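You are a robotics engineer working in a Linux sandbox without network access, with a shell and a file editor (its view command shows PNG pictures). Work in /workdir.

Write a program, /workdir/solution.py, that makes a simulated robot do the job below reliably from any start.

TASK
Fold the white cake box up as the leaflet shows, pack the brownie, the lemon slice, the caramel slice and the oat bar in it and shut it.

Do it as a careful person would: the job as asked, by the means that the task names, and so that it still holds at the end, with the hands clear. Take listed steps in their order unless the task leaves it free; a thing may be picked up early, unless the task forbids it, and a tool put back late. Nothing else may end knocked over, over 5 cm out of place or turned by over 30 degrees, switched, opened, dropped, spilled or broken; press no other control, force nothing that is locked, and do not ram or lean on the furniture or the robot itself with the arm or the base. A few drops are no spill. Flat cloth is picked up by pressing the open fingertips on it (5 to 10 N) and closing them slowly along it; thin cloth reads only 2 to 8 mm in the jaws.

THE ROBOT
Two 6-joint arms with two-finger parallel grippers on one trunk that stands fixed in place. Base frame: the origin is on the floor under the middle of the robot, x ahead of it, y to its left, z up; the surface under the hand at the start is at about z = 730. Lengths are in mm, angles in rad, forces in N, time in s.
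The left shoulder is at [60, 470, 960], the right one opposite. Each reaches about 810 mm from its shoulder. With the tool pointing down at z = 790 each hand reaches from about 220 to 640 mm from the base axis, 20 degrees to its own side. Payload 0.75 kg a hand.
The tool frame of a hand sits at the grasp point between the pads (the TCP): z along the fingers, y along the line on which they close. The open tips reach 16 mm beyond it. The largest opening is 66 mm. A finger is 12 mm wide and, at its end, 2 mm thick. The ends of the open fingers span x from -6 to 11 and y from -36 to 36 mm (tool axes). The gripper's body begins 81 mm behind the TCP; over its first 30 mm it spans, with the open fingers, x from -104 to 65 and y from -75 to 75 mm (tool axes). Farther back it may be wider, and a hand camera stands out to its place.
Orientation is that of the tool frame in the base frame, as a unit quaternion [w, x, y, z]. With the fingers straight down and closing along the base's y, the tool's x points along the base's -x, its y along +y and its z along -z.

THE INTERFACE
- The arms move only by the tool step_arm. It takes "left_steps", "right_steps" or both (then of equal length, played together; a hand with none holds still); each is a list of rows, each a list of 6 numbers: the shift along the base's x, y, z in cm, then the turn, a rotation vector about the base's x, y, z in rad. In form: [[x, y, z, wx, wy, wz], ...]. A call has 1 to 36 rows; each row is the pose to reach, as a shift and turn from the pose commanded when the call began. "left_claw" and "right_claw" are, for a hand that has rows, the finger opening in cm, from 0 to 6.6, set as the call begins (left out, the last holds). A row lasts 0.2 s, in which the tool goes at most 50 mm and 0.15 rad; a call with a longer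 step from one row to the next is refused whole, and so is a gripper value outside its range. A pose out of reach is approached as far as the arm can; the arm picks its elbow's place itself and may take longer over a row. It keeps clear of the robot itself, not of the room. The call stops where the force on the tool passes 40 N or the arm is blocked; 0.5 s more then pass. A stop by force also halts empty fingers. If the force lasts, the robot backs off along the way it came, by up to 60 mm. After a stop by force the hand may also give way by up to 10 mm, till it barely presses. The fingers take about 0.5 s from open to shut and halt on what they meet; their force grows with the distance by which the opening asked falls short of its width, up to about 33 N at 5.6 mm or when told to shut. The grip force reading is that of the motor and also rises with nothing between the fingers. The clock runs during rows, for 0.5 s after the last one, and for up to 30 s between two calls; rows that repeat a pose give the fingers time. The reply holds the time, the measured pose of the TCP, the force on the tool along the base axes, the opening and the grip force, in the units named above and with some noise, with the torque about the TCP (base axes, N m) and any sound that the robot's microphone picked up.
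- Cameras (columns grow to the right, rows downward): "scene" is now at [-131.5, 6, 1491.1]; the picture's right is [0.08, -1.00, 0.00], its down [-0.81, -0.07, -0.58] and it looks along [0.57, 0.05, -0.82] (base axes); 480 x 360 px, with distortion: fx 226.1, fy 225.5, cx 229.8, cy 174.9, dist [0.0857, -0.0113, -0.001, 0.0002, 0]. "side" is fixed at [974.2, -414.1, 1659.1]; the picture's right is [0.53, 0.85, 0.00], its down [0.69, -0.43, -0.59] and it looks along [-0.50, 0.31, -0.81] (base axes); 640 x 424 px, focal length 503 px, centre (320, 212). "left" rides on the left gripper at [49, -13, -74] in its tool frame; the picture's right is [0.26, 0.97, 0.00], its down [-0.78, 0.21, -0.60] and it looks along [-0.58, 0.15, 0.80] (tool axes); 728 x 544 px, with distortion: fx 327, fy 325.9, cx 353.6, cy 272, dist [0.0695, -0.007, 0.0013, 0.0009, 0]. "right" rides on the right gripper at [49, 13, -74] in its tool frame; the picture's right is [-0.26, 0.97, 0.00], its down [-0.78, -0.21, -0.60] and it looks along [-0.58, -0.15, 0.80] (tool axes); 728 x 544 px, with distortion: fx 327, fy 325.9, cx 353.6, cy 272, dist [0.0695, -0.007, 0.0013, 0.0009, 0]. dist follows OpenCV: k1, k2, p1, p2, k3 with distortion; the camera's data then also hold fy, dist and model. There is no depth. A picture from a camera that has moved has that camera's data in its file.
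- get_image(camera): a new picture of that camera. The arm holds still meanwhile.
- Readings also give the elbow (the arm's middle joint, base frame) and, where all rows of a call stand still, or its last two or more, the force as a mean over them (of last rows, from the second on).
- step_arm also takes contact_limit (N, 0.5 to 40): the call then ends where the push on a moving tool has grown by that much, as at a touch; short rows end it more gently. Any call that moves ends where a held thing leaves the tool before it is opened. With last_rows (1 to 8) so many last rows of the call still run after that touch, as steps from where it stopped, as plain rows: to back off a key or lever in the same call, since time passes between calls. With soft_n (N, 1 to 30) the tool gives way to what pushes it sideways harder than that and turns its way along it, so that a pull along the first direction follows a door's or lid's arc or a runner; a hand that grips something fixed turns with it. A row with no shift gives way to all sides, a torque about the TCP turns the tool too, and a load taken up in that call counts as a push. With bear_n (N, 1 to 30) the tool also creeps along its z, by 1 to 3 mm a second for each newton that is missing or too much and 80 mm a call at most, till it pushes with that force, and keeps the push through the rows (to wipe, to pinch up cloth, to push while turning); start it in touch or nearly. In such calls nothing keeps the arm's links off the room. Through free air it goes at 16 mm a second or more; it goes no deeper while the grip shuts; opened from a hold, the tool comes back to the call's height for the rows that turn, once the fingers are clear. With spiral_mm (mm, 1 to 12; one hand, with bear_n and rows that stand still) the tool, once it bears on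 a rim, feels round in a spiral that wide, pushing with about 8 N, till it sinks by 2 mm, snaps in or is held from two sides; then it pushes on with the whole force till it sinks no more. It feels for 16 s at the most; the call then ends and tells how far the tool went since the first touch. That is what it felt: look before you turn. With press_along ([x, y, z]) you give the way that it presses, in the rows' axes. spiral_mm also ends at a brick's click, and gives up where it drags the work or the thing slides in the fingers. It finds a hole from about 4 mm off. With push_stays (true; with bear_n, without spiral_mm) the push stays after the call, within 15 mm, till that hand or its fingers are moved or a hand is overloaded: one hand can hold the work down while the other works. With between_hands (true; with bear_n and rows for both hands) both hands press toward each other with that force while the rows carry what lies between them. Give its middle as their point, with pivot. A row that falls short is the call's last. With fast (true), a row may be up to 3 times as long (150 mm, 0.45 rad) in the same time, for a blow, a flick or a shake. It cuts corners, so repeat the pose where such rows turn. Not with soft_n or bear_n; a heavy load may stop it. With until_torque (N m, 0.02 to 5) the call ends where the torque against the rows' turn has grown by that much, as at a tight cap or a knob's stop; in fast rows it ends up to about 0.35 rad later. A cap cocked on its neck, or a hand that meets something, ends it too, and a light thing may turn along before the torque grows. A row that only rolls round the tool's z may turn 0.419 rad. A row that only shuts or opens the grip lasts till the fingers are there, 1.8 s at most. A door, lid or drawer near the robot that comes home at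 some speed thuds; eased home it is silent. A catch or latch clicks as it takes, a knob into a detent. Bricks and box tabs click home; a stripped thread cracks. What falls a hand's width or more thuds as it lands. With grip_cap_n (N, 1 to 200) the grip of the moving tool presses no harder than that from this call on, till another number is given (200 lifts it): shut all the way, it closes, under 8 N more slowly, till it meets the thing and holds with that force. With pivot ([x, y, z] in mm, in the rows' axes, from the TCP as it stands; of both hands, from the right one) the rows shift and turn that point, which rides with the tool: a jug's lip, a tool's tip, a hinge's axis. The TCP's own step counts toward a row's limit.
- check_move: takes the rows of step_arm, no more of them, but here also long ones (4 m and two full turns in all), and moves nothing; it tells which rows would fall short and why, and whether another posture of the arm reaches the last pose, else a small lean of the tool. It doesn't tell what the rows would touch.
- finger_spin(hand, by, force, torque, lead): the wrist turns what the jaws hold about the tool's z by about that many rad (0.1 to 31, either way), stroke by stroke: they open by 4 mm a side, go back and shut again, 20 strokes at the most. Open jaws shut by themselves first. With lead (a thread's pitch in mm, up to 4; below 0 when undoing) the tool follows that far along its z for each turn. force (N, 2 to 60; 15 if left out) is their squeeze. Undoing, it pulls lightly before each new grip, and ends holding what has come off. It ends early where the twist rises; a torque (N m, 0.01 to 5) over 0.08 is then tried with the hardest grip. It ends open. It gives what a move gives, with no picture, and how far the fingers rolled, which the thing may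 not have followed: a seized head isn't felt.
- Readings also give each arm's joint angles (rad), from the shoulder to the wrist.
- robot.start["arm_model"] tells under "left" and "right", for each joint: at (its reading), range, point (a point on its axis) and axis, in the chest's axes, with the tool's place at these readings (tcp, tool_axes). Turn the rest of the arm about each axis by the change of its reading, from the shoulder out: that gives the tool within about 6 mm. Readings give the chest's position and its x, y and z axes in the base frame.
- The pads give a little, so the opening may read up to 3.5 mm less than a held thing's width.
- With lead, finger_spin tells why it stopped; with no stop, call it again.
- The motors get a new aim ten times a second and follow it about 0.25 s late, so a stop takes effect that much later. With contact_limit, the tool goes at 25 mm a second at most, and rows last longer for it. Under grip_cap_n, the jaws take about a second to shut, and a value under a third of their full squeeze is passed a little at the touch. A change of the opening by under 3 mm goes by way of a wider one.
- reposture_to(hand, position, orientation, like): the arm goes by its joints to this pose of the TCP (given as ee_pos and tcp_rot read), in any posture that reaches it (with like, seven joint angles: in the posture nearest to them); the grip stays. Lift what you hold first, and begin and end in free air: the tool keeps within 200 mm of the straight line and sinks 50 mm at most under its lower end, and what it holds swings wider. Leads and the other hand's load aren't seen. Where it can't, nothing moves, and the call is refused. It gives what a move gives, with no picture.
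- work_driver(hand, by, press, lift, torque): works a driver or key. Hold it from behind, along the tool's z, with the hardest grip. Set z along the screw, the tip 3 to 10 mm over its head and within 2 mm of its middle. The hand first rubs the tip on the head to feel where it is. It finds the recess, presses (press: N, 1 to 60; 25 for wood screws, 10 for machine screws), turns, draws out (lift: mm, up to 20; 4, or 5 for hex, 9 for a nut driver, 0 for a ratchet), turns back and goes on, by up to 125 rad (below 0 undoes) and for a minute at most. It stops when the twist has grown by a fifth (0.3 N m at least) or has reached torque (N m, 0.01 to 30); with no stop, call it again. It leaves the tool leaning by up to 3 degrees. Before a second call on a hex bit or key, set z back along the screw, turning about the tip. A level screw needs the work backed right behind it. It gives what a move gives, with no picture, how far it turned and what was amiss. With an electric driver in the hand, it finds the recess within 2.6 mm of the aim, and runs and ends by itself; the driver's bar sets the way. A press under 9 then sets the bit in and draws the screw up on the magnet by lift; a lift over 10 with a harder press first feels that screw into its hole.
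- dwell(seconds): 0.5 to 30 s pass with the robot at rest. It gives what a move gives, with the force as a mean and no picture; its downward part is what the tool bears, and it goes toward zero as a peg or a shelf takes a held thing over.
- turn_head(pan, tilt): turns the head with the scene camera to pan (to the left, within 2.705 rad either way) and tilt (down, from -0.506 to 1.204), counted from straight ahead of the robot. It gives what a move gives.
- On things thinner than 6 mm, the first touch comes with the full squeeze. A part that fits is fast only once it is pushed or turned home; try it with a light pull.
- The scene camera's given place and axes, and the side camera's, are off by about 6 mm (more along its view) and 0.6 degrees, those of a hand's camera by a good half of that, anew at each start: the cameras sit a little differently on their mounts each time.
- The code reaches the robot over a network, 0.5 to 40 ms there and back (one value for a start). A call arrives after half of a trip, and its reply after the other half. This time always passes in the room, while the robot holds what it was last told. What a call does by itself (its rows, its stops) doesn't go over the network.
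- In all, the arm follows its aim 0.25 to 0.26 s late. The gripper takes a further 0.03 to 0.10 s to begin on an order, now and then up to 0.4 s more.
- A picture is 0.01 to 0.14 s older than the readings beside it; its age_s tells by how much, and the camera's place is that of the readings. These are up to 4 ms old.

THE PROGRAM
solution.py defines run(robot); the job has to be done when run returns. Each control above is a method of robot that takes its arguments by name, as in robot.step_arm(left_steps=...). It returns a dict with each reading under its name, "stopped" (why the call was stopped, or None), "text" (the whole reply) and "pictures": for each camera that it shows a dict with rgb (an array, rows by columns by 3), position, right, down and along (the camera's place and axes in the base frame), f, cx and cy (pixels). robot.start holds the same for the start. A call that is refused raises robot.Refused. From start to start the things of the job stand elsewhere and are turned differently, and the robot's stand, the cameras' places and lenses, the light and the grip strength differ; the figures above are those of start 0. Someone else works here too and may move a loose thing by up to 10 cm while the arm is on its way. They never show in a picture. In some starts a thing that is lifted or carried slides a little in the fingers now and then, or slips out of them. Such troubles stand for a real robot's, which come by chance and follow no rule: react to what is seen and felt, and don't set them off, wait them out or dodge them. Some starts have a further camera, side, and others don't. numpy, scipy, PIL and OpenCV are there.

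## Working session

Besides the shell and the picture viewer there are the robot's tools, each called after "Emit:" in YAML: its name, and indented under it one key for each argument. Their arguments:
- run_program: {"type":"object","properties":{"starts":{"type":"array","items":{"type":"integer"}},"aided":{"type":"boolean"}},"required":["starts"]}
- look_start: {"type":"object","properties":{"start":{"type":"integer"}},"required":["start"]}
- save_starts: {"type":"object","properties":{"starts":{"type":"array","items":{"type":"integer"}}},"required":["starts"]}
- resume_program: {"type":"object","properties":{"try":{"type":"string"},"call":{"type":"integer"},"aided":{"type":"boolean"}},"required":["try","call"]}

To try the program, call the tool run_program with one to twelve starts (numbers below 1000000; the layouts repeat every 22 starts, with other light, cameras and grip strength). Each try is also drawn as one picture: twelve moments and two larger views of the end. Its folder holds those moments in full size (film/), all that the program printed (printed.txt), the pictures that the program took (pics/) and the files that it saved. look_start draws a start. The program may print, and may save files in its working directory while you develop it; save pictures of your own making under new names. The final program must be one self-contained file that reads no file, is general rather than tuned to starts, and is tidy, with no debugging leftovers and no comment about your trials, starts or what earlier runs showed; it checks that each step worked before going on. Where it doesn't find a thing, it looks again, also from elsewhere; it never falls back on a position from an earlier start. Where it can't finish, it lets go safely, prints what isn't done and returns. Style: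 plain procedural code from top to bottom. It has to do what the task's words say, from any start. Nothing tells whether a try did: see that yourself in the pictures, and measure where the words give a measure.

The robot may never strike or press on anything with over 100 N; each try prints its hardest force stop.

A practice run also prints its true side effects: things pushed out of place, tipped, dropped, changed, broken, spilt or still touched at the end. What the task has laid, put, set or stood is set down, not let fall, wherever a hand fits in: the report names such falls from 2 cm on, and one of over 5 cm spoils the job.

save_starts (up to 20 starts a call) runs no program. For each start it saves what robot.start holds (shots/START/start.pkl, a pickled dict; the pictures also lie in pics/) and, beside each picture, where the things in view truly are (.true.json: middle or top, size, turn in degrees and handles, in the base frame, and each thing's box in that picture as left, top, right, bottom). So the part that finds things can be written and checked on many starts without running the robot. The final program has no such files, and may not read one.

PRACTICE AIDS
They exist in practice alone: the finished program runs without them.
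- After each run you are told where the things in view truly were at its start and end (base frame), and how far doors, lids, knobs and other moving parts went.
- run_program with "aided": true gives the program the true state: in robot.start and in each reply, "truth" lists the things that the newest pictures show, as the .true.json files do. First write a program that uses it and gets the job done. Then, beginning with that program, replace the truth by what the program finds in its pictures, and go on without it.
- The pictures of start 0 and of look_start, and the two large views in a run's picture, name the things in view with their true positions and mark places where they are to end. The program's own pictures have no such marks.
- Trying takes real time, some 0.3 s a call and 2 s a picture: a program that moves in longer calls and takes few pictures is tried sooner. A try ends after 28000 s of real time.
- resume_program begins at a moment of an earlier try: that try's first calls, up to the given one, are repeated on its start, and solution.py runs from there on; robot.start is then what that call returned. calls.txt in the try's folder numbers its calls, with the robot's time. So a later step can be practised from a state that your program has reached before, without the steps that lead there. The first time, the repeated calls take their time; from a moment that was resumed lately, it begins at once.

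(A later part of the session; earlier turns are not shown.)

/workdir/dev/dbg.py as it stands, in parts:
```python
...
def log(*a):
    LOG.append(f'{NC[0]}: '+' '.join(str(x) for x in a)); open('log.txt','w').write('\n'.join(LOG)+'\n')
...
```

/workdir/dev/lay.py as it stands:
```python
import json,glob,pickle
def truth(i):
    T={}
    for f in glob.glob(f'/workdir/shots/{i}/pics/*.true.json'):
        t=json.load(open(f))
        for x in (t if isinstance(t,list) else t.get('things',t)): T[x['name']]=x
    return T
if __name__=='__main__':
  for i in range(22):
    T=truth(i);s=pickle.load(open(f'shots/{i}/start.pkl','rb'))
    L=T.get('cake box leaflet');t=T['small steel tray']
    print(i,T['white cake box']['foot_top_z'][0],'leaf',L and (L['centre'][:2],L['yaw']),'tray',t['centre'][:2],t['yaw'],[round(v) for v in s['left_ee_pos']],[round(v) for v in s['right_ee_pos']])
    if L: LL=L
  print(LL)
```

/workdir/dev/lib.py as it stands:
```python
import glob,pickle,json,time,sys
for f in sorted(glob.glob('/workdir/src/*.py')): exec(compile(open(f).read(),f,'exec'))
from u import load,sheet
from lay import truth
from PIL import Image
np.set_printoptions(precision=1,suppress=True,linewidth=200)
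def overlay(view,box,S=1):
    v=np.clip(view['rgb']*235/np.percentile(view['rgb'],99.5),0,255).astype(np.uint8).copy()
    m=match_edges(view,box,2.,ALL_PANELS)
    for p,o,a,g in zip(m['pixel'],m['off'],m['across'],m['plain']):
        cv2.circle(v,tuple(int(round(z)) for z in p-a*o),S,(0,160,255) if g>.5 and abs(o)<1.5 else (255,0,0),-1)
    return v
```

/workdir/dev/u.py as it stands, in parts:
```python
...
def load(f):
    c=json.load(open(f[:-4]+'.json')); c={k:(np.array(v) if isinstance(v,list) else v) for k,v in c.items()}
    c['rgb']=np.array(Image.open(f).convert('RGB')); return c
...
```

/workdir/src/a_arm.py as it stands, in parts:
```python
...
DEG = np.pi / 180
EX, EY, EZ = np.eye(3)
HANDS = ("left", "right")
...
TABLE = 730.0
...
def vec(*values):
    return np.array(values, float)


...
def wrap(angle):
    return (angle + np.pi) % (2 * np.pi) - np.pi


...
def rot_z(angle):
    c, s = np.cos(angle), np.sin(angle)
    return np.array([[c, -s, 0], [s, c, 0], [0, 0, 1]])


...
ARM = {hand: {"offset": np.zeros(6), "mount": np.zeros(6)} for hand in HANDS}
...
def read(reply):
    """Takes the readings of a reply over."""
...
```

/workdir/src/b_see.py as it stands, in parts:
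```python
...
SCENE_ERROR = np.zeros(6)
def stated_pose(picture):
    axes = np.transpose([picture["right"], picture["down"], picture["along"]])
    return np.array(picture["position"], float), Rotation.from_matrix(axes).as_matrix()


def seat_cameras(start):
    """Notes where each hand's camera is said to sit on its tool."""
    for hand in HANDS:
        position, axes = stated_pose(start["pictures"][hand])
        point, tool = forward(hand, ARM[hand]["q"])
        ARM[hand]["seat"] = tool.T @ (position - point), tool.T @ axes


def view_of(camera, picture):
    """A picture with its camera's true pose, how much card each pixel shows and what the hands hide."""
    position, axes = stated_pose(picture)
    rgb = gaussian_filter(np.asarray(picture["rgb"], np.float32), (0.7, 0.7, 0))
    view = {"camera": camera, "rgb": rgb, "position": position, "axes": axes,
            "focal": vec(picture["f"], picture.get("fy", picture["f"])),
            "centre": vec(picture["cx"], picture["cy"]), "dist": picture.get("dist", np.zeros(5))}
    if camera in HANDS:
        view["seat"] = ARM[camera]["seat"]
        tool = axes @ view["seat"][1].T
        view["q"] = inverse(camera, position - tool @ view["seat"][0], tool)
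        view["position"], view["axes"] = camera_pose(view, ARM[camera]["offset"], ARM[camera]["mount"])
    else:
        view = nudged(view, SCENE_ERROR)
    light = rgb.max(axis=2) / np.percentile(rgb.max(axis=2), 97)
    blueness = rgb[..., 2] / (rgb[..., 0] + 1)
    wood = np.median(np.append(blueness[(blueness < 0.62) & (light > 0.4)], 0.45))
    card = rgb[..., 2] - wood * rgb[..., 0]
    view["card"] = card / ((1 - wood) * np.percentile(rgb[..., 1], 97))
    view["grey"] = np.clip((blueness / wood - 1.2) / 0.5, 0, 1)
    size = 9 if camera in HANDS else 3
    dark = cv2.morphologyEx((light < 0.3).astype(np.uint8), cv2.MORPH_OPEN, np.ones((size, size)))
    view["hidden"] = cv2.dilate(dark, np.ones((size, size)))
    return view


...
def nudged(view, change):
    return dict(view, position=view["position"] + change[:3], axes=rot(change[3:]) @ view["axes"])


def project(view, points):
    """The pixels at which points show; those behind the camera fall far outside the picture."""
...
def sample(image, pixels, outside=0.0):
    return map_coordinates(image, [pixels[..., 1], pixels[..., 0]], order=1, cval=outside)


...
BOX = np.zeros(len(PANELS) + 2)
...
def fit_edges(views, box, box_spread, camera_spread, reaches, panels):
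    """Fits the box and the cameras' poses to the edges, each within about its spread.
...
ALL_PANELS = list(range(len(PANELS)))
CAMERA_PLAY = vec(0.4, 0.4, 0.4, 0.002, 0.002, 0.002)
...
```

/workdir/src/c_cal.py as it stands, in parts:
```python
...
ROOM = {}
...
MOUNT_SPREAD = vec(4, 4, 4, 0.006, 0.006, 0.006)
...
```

View /workdir/pics/a.png

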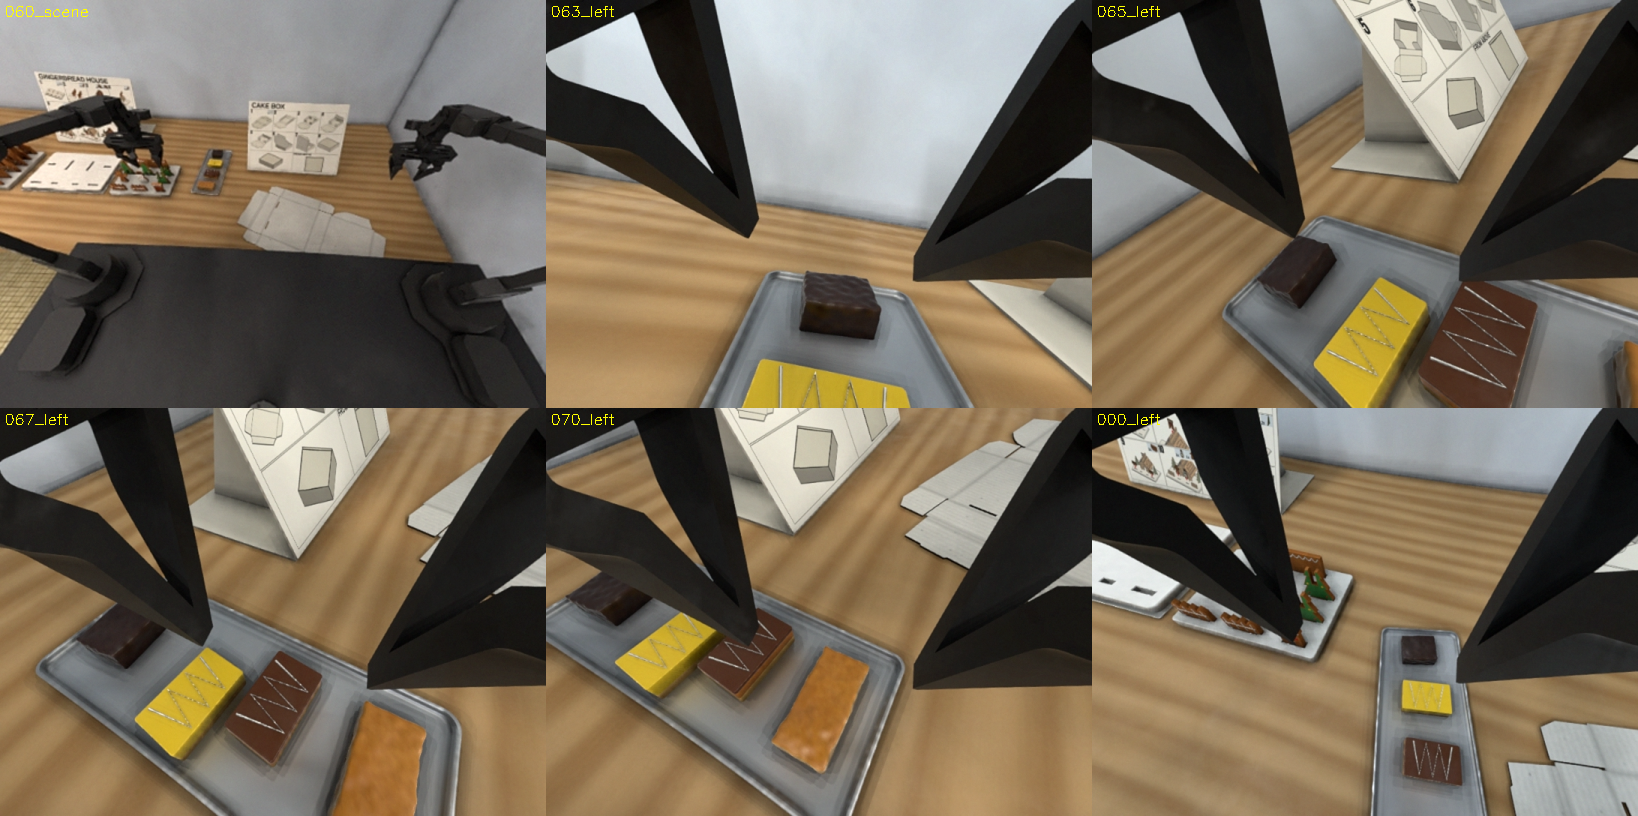

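```bash
cd /workdir && python3 - <<'EOF'
s=open('src/b_see.py').read()
s=s.replace('''    wood = np.median(np.append(blueness[(blueness < 0.62) & (light > 0.4)], 0.45))
''','''    wooden = (abs(blueness - 0.47) < 0.17) & (abs(rgb[..., 1] / (rgb[..., 0] + 1) - 0.74) < 0.11) & (light > 0.4)
    view["wood"] = np.median(np.vstack([rgb[wooden], (160, 118, 72)]), axis=0)
    wood = view["wood"][2] / view["wood"][0]
''')
open('src/b_see.py','w').write(s)
EOF
cat >> dev/lib.py <<'EOF'
def restore(r):
    for h in HANDS: ARM[h].update(r['ARM'][h])
    BOX[:]=r['BOX'];SCENE_ERROR[:]=r['SCENE_ERROR'];ROOM.update(r['ROOM'])
def recs(run):
    R=pickle.load(open(run+'/rec.pkl','rb'));F=[f for f in sorted(glob.glob(run+'/pics/*.png'),key=lambda x:int(x.split('/')[-1].split('_')[0])) if '/000_' not in f]
    for r,f in zip(R,F[-len(R):]): r['file']=f
    return R
def vw(r): return view_of(r['cam'],dict(r['pic'],rgb=np.array(Image.open(r['file']).convert('RGB'))))
def cake_sets():
    for i in range(22):
        s=pickle.load(open(f'shots/{i}/start.pkl','rb'));T=truth(i);SCENE_ERROR[:]=0;BOX[:]=0
        BOX[0]=(T['white cake box']['yaw']+180)*DEG;BOX[-2:]=T['white cake box']['centre'][:2]
        v=view_of('scene',s['pictures']['scene']);yield f's{i}',nudged(v,fit_edges([v], BOX, BOX * 0, 2 * MOUNT_SPREAD, (10, 6, 3, 2), ALL_PANELS)[2][0]),T
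    for i in(11,13):
        s=pickle.load(open(f'shots/{i}/start.pkl','rb'));read(s);seat_cameras(s);C=pickle.load(open(f'dev/005_start{i}.pkl','rb'))
        for h in HANDS: ARM[h]['offset'],ARM[h]['mount']=C[h]
        for k,(h,p,R,r,c) in enumerate(pickle.load(open(f'runs/005_start{i}/cal.pkl','rb'))): yield f'c{i}_{k}',view_of(h,c),truth(i)
    R=recs('runs/060_start113');restore(R[-1])
    for r in R: yield f"r{r['n']}",vw(r),r['truth']
EOF
cat > dev/t5.py <<'EOF'
from lib import *
S={}
for k,v,T in cake_sets():
    S.setdefault(('wood',k[0]=='s'),[]).append(np.r_[v['wood'][0]/100,v['wood'][1:]/v['wood'][0]])
    for n in('brownie','lemon slice','caramel slice','oat bar','white cake box'):
        if n not in T: continue
        t=T[n];P=vec(*t['centre'][:2],t['foot_top_z'][1])+np.array([(a,b,0) for a in range(-16,17,4) for b in(-5,0,5)])@rot_z(t['yaw']*DEG).T
        u=project(v,P);c=np.median([sample(v['rgb'][...,j],u,np.nan) for j in range(3)],1)
        if np.isnan(c).any() or (n!='brownie' and c.max()<.3*v['wood'][0]): continue
        c=np.log((c+3)/v['wood']);S.setdefault((n,v['camera']=='scene'),[]).append(np.r_[c[0],c[1:]-c[0]])
for k in sorted(S): print(k,len(S[k]),np.percentile(S[k],[10,50,90],0).T.round(2).tolist())
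EOF
python3 dev/t5.py
```

```text
('brownie', False) 39 [[-1.66, -0.55, -0.3], [0.08, 0.16, 0.23], [0.43, 0.51, 0.57]]
('brownie', True) 25 [[-1.01, -0.92, -0.8], [0.01, 0.06, 0.09], [0.32, 0.37, 0.43]]
('caramel slice', False) 32 [[-0.53, -0.41, -0.26], [-0.1, 0.04, 0.12], [0.08, 0.32, 0.42]]
('caramel slice', True) 25 [[-0.57, -0.5, -0.44], [-0.17, -0.12, -0.07], [-0.05, 0.06, 0.13]]
('lemon slice', False) 28 [[0.09, 0.27, 0.34], [0.07, 0.08, 0.1], [-0.58, -0.23, -0.07]]
('lemon slice', True) 25 [[0.3, 0.36, 0.44], [0.05, 0.07, 0.08], [-0.68, -0.61, -0.54]]
('oat bar', False) 26 [[0.07, 0.2, 0.28], [-0.12, -0.07, 0.0], [-0.24, -0.05, 0.17]]
('oat bar', True) 25 [[0.04, 0.07, 0.14], [-0.16, -0.15, -0.14], [-0.43, -0.39, -0.32]]
('white cake box', False) 91 [[0.16, 0.26, 0.39], [0.21, 0.22, 0.24], [0.52, 0.56, 0.59]]
('white cake box', True) 24 [[0.12, 0.18, 0.26], [0.22, 0.23, 0.24], [0.55, 0.57, 0.59]]
('wood', False) 103 [[0.7, 0.77, 0.87], [0.77, 0.8, 0.81], [0.51, 0.55, 0.57]]
('wood', True) 22 [[0.71, 0.82, 0.93], [0.77, 0.8, 0.82], [0.5, 0.54, 0.58]]
```

```bash
cd /workdir && sed -i 's/abs(blueness - 0.47) < 0.17/abs(blueness - 0.53) < 0.14/; s/- 0.74) < 0.11/- 0.78) < 0.1/; s/(160, 118, 72)/(80, 64, 44)/' src/b_see.py && cat > src/d_cake.py <<'EOF'
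# ---------------------------------------------------------------- seeing the cakes

# Each cake's length, width and height, and its colours from matt to glossy. A colour is the
# logarithm of red, of green over red and of blue over red, less those of the table's wood.
CAKES = {"brownie": (vec(52, 42, 24), [(-1.5, 0.12, 0.46), (-0.95, 0.07, 0.38), (-0.9, 0.14, 0.48)]),
         "lemon slice": (vec(64, 38, 21), [(0.3, 0.07, -0.65), (0.3, 0.09, -0.3)]),
         "caramel slice": (vec(64, 38, 22), [(-0.5, -0.15, 0.02), (-0.45, -0.03, 0.2)]),
         "oat bar": (vec(75, 38, 22), [(0.07, -0.16, -0.4), (0.2, -0.11, -0.17)])}
OTHER_COLOURS = [(0, 0, 0), (-0.4, -0.02, -0.05), (0.1, 0.11, 0.3), (0.25, 0.22, 0.56), (-0.4, 0.24, 0.62)]
CAKE_FLOOR = TABLE + 3.5


def cake_edges(view, size, poses):
    """How plainly the picture shows the top and foot edges of a cake of this size at each pose (x, y, turn)."""
    outs = np.repeat([EX, EY, -EX, -EY], 7, axis=0)
    rim = (outs + np.cross(outs, EZ) * np.tile(np.linspace(-0.8, 0.8, 7), 4)[:, None]) * size / 2
    turns = Rotation.from_rotvec(-poses[:, 2:] * EZ).as_matrix()
    feet, outs = rim @ turns + np.c_[poses[:, :2], np.full(len(poses), CAKE_FLOOR)][:, None], outs @ turns
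    sight = view["position"] - feet
    step = outs * (0.7 + np.linalg.norm(sight, axis=2, keepdims=True) / view["focal"][0])
    plain = []
    for points in (feet + EZ * size[2], feet):
        inside, outside = (np.log(4 + np.array([sample(view["rgb"][..., c], pixels) for c in range(3)]))
                           for pixels in (project(view, points - step), project(view, points + step)))
        plain.append(np.tanh(np.linalg.norm(inside - outside, axis=0) / 0.5))
    facing = 0.5 * (np.sum(sight * outs, axis=2) > 0)
    return np.sum(plain[0] + facing * plain[1], axis=1) / np.sum(1 + facing, axis=1)


def find_cake(view, name, near, radius):
    """A cake's x, y and turn, sought by its colour and shape within radius of near; None if it doesn't show."""
    size, colours = CAKES[name]
    span = np.arange(-radius - 50, radius + 51, 2.0)
    cells = np.dstack(np.meshgrid(span, span, 0, indexing="ij"))
    pixels = project(view, cells + vec(*near[:2], CAKE_FLOOR + 0.7 * size[2]))
    rgb = np.dstack([sample(view["rgb"][..., c], pixels, view["wood"][c]) for c in range(3)])
    colour = np.log((cv2.medianBlur(rgb, 3) + 3) / view["wood"])
    colour[..., 1:] -= colour[..., :1]
    unlike = np.linalg.norm((colour[:, :, None] - np.array(colours + OTHER_COLOURS)) / vec(0.3, 0.06, 0.14), axis=3)
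    like = np.float32(unlike.argmin(axis=2) < len(colours))
    patch = cells[abs(span) < 51][:, abs(span) < 51]
    found = []
    for turn in np.arange(0, 180, 7.5) * DEG:
        outside = (abs(patch @ rot_z(turn)) - size / 2)[..., :2].max(axis=2)
        body, ring = outside < 0, (outside > 3) & (outside < 12)
        scores = cv2.filter2D(like, -1, body / body.sum() - ring / ring.sum()) * (np.linalg.norm(cells, axis=2) <= radius)
        found.append((scores.max(), *(near[:2] + cells.reshape(-1, 3)[scores.argmax(), :2]), turn))
    score, *pose = max(found)
    if score < 0.5:
        return None
    for step in (1.5, 0.4):
        poses = pose + np.array(list(itertools.product(range(-4, 5), repeat=3))) * vec(1, 1, 2 * DEG) * step
        pose = poses[cake_edges(view, size, poses).argmax()]
    return pose


EOF
cat > dev/t6.py <<'EOF'
from lib import *
src=open('src/d_cake.py').read().replace('if score < 0.5:','if 0:').replace('    return pose\n','    return pose,score,cake_edges(view, size, poses).max()\n');exec(src)
S={}
for k,v,T in cake_sets():
    for n in CAKES:
        if n not in T: continue
        t=T[n];c=vec(*t['centre']);d=c-v['position'];el=-d[2]/np.linalg.norm(d)
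        if v['camera']!='scene' and (el<.55 or k[0]=='c' and el<.6): continue
        p,sc,e=find_cake(v,n,c,140);err=np.r_[p[:2]-c[:2],wrap(2*(p[2]-t['yaw']*DEG))/2/DEG]
        if v['camera']=='scene':
            S.setdefault(n,[]).append(np.r_[abs(err),sc*10,e*10])
            if abs(err).max()>10 or sc<.5: print(k,n,err,round(sc,2),round(e,2))
        elif k[0]=='r' and int(k[1:])>46 or sc>.5 and abs(err).max()>3: print(k,n,err,round(sc,2),round(e,2),round(el,2))
for n in S: print(n,np.median(S[n],0))
for r in recs('runs/060_start113')[-5:]: print(r['n'],r['truth'].get('lemon slice',{}).get('centre'))
EOF
time python3 dev/t6.py
```

```text
s0 brownie [-12.   -8.1 -77.2] 0.86 0.81
s0 oat bar [-9.6 -3.8 23.6] 0.83 0.62
s1 brownie [-13.   -3.9 -84.8] 0.84 0.94
s1 caramel slice [129.1  35.  -77.8] 0.91 0.92
s3 caramel slice [140.   -4.1 -72.2] 0.79 0.93
s4 brownie [-13.   34.   87.2] 0.75 0.71
s4 caramel slice [130.4  -2.6 -79.2] 0.73 0.76
s5 brownie [-13.3  -2.    9.2] 0.91 0.88
s6 brownie [-11.2  -6.2  88.8] 0.86 0.93
s7 caramel slice [134.7  39.6 -81. ] 0.85 0.95
s8 brownie [-10.5  -3.9 -81.5] 0.84 0.96
s9 brownie [-11.2  -6.5 -86.3] 0.96 0.93
s11 brownie [-10.9  -2.2 -83.6] 0.93 0.92
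s14 brownie [-11.4  -1.1 -87.6] 0.86 0.96
s14 caramel slice [127.   43.2 -78.2] 0.81 0.91
s16 brownie [-11.6  -2.3 -87.7] 0.89 0.93
s17 brownie [-8.6 -4.4 86.9] 0.82 0.95
s17 caramel slice [117.4  70.5  86.5] 0.88 0.91
s18 brownie [-10.8  -4.2 -85.2] 0.93 0.87
s19 brownie [ -6.   -5.7 -85.2] 0.92 0.79
s20 brownie [ -7.   -2.6 -85.1] 0.86 0.89
s20 caramel slice [-2.  -2.8 15.2] 0.88 0.83
s21 brownie [-12.8  -5.4 -89.3] 0.89 0.92
c11_23 brownie [ -14.1 -130.6   41.8] 0.54 0.49 0.71
c11_25 brownie [ -5.2 -20.7  81.4] 0.6 0.53 0.8
c11_25 lemon slice [  0.1 -21.9  -0.4] 0.74 0.65 0.93
c11_25 caramel slice [  4.  -38.4 -36. ] 0.54 0.54 0.79
c11_27 lemon slice [ -3.2 -14.  -86. ] 0.83 0.83 0.68
c11_27 caramel slice [133.9 -17.1 -81.7] 0.58 0.48 0.86
c11_27 oat bar [141.2 -40.6  88.5] 0.55 0.71 0.93
c11_36 caramel slice [ 6.6  0.  16.6] 0.68 0.59 0.78
c11_36 oat bar [144.8 -28.4  -3.8] 0.59 0.53 0.63
c11_39 caramel slice [136.  -15.5 -73.4] 0.68 0.64 0.67
c11_39 oat bar [135.1 -41.6 -78.8] 0.65 0.48 0.73
c13_20 lemon slice [ -3.9 -15.2  -0.1] 0.69 0.54 0.63
c13_25 caramel slice [-24.9 -91.2 -49.8] 0.55 0.38 0.86
c13_27 lemon slice [-16.4 -18.9 -77.6] 0.7 0.61 0.76
c13_32 brownie [  52.1 -125.6   79.7] 0.51 0.48 0.78
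c13_38 caramel slice [-86.  -46.9  64.7] 0.75 0.42 0.77
r48 lemon slice [ 33.7 -11.7  16.3] 0.42 0.45 0.86
r48 caramel slice [136.5  -9.6  88.3] 0.64 0.66 0.95
r48 oat bar [135.9   2.3  -4.1] 0.27 0.36 0.84
r50 brownie [ 3.1 -4.5 -1.3] 0.77 0.71 0.69
r50 lemon slice [ 5.2 -4.9  0.1] 0.98 0.93 0.91
r50 caramel slice [ 5.3 -4.2 -1. ] 0.91 0.7 0.94
r50 oat bar [131.3  10.1  -8.7] 0.8 0.74 0.89
r52 brownie [-2.9  2.5 85.8] 0.54 0.67 0.71
r52 lemon slice [ 5.6 -4.5  0.1] 0.98 0.94 0.91
r52 caramel slice [ 5.6 -4.9 -0.3] 0.94 0.84 0.96
r52 oat bar [131.3   9.4  -8.5] 0.81 0.8 0.95
r54 brownie [-98.8 -26.9  85.8] 0.56 0.49 0.6
r54 lemon slice [6.7 2.1 1.6] 0.83 0.86 0.78
r54 caramel slice [-69.    4.5   5.8] 0.9 0.7 0.86
r54 oat bar [ 5.3 -3.2 -0.2] 0.94 0.76 0.97
brownie [ 8.6  4.2 81.5  8.6  9.2]
lemon slice [1.6 0.8 1.2 8.7 8.5]
caramel slice [4.9 2.8 6.  8.8 8.6]
oat bar [3.2 2.2 3.  8.3 7. ]
46 [657.0, 278.0, 744.0]
48 [639.0, 302.0, 744.0]
50 [639.0, 302.0, 744.0]
52 [639.0, 302.0, 744.0]
54 [639.0, 302.0, 744.0]
real	1m9.257s
user	0m53.731s
sys	0m0.611s
```

```bash
cd /workdir && python3 - <<'EOF'
s=open('src/d_cake.py').read()
a=s.index('def find_cake')
s=s[:a]+'''def find_cake(view, name, near, radius):
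    """A cake's x, y and turn, sought by its colour and shape within radius of near; None if it doesn't show."""
    size, colours = CAKES[name]
    span = np.arange(-radius - 60, radius + 61, 2.0)
    cells, top = np.dstack(np.meshgrid(span, span, 0, indexing="ij")), vec(*near[:2], CAKE_FLOOR + size[2])
    pixels = project(view, cells + top)
    rgb = np.dstack([sample(view["rgb"][..., c], pixels, view["wood"][c]) for c in range(3)])
    colour = np.log((cv2.medianBlur(rgb, 3) + 3) / view["wood"])
    colour[..., 1:] -= colour[..., :1]
    known = np.vstack([colours, OTHER_COLOURS] + [other[1] for other in CAKES.values()])
    unlike = np.linalg.norm((colour[:, :, None] - known) / vec(0.3, 0.06, 0.14), axis=3)
    like = np.float32(unlike.argmin(axis=2) < len(colours))
    patch, sight = cells[abs(span) < 61][:, abs(span) < 61], view["position"] - top
    found = []
    for turn in np.arange(0, 180, 7.5) * DEG:
        layers = [(abs((patch - sight * depth / (sight[2] + depth)) @ rot_z(turn)) - size / 2)[..., :2].max(axis=2)
                  for depth in np.linspace(0, size[2], 3)]
        body, ring = layers[0] < 0, abs(np.min(layers, axis=0) - 6) < 4
        scores = cv2.filter2D(like, -1, body / body.sum() - ring / ring.sum()) * (np.linalg.norm(cells, axis=2) <= radius)
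        found.append((scores.max(), *(near[:2] + cells.reshape(-1, 3)[scores.argmax(), :2]), turn))
    score, *pose = max(found)
    if score < 0.5:
        return None
    for step in (1.0, 0.3):
        poses = pose + np.array(list(itertools.product(range(-3, 4), repeat=3))) * vec(1, 1, 2 * DEG) * step
        pose = poses[cake_edges(view, size, poses).argmax()]
    return pose


'''
open('src/d_cake.py','w').write(s)
EOF
sed -i "s/or sc>.5 and abs(err).max()>3/and sc>.5 or sc>.85/" dev/t6.py; python3 dev/t6.py; cat > dev/t7.py <<'EOF'
from lib import *
R=recs('runs/060_start113');restore(R[-1]);ims=[]
for r in R[-2:]:
    v=vw(r);ims.append(overlay(v,BOX));print(v['q'],r['ARM']['left']['q']-v['q'],fit_edges([v],BOX,BOX*0,CAMERA_PLAY*10,(12,7,4,3),ALL_PANELS)[2]/vec(1,1,1,DEG,DEG,DEG))
print(np.array([vw(r)['q'] for r in R[1:10]]))
EOF
python3 dev/t7.py
```

```text
s0 oat bar [-11.9  -5.   17.8] 0.82 0.62
s1 brownie [-14.1  -4.  -85.2] 0.89 0.94
s3 caramel slice [11.9 -5.  -6.7] 0.76 0.68
s4 brownie [-15.1  29.9 -87.6] 0.85 0.69
s4 caramel slice [ 1.   0.4 30.2] 0.75 0.63
s5 brownie [-13.3  -2.    9.3] 0.96 0.88
s6 brownie [ -7.9  -5.9 -89.5] 0.93 0.91
s8 brownie [ -9.7  -3.7 -85.9] 0.97 0.96
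s11 brownie [-10.7  -2.3 -83.6] 0.96 0.93
s14 brownie [-11.3  -1.4 -87.4] 0.92 0.96
s16 brownie [-11.3  -2.3 -88.2] 0.96 0.93
s17 brownie [-8.7 -4.3 87.4] 0.96 0.95
s18 oat bar [-7.9 -1.7 10.2] 0.86 0.67
s20 brownie [-9.3 -2.7 89.6] 0.91 0.89
s21 brownie [-11.9  -5.3 -88.2] 0.92 0.91
s21 oat bar [-11.9  -5.    5.3] 0.81 0.72
c11_20 caramel slice [ 0.7 -2.3 -1. ] 0.96 0.95 0.65
r4 caramel slice [17.  -7.3  9.4] 0.79 0.75
r44 caramel slice [17.  -7.  10.8] 0.78 0.72
r46 caramel slice [17.6 -7.  10.8] 0.79 0.72
r50 brownie [ 3.  -4.3 -0.8] 0.88 0.71 0.69
r50 lemon slice [ 5.  -5.  -0.5] 0.98 0.93 0.91
r50 caramel slice [ 5.1 -4.3 -0.9] 0.92 0.7 0.94
r52 brownie [-25.7 -37.  -46. ] 0.6 0.48 0.71
r52 lemon slice [ 5.7 -4.  -0.5] 0.99 0.94 0.91
r52 caramel slice [ 5.7 -5.  -0.1] 0.97 0.84 0.96
r52 oat bar [  6.7 -14.   -3.4] 0.68 0.55 0.95
r54 brownie [-89. -30.   5.] 0.71 0.45 0.6
r54 lemon slice [6.7 2.3 1.8] 0.88 0.86 0.78
r54 caramel slice [ 4.  -5.  -2.1] 0.82 0.74 0.86
r54 oat bar [ 5.3 -3.  -0.6] 0.88 0.76 0.97
brownie [5.7 3.  5.6 9.4 9.2]
lemon slice [1.7 0.7 1.4 9.6 8.5]
caramel slice [4.7 2.7 3.  9.2 8.4]
oat bar [2.4 3.3 3.2 8.2 7. ]
46 [657.0, 278.0, 744.0]
48 [639.0, 302.0, 744.0]
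50 [639.0, 302.0, 744.0]
52 [639.0, 302.0, 744.0]
54 [639.0, 302.0, 744.0]
[-0.3  0.8  1.  -0.   1.3  1. ] [-0.  0. -0.  0.  0. -0.] [[-0.  -1.4  0.2  0.1 -0.   0.1]]
[-0.4  0.6  1.4 -0.   1.2  1. ] [ 0.  0. -0.  0.  0. -0.] [[ 0.5 -0.5 -0.3 -0.  -0.   0.1]]
[[-0.8  0.6  1.5 -0.7  1.  -0.4]
 [-0.9  0.6  1.2  0.   1.4  0.6]
 [-0.7  0.5  1.6 -0.3  0.9  1.6]
 [-1.   0.4  1.8  0.7  0.5  0.9]
 [-1.1  0.5  1.6  0.1  0.7 -1.2]
 [-1.2  0.6  1.2  0.1  1.  -2.3]
 [-0.7  0.9  0.9 -0.4  1.3  2. ]
 [-0.8  0.2  2.2 -1.6  0.5 -0. ]
 [ 0.7  0.1  2.2  0.   0.9 -0. ]]
```

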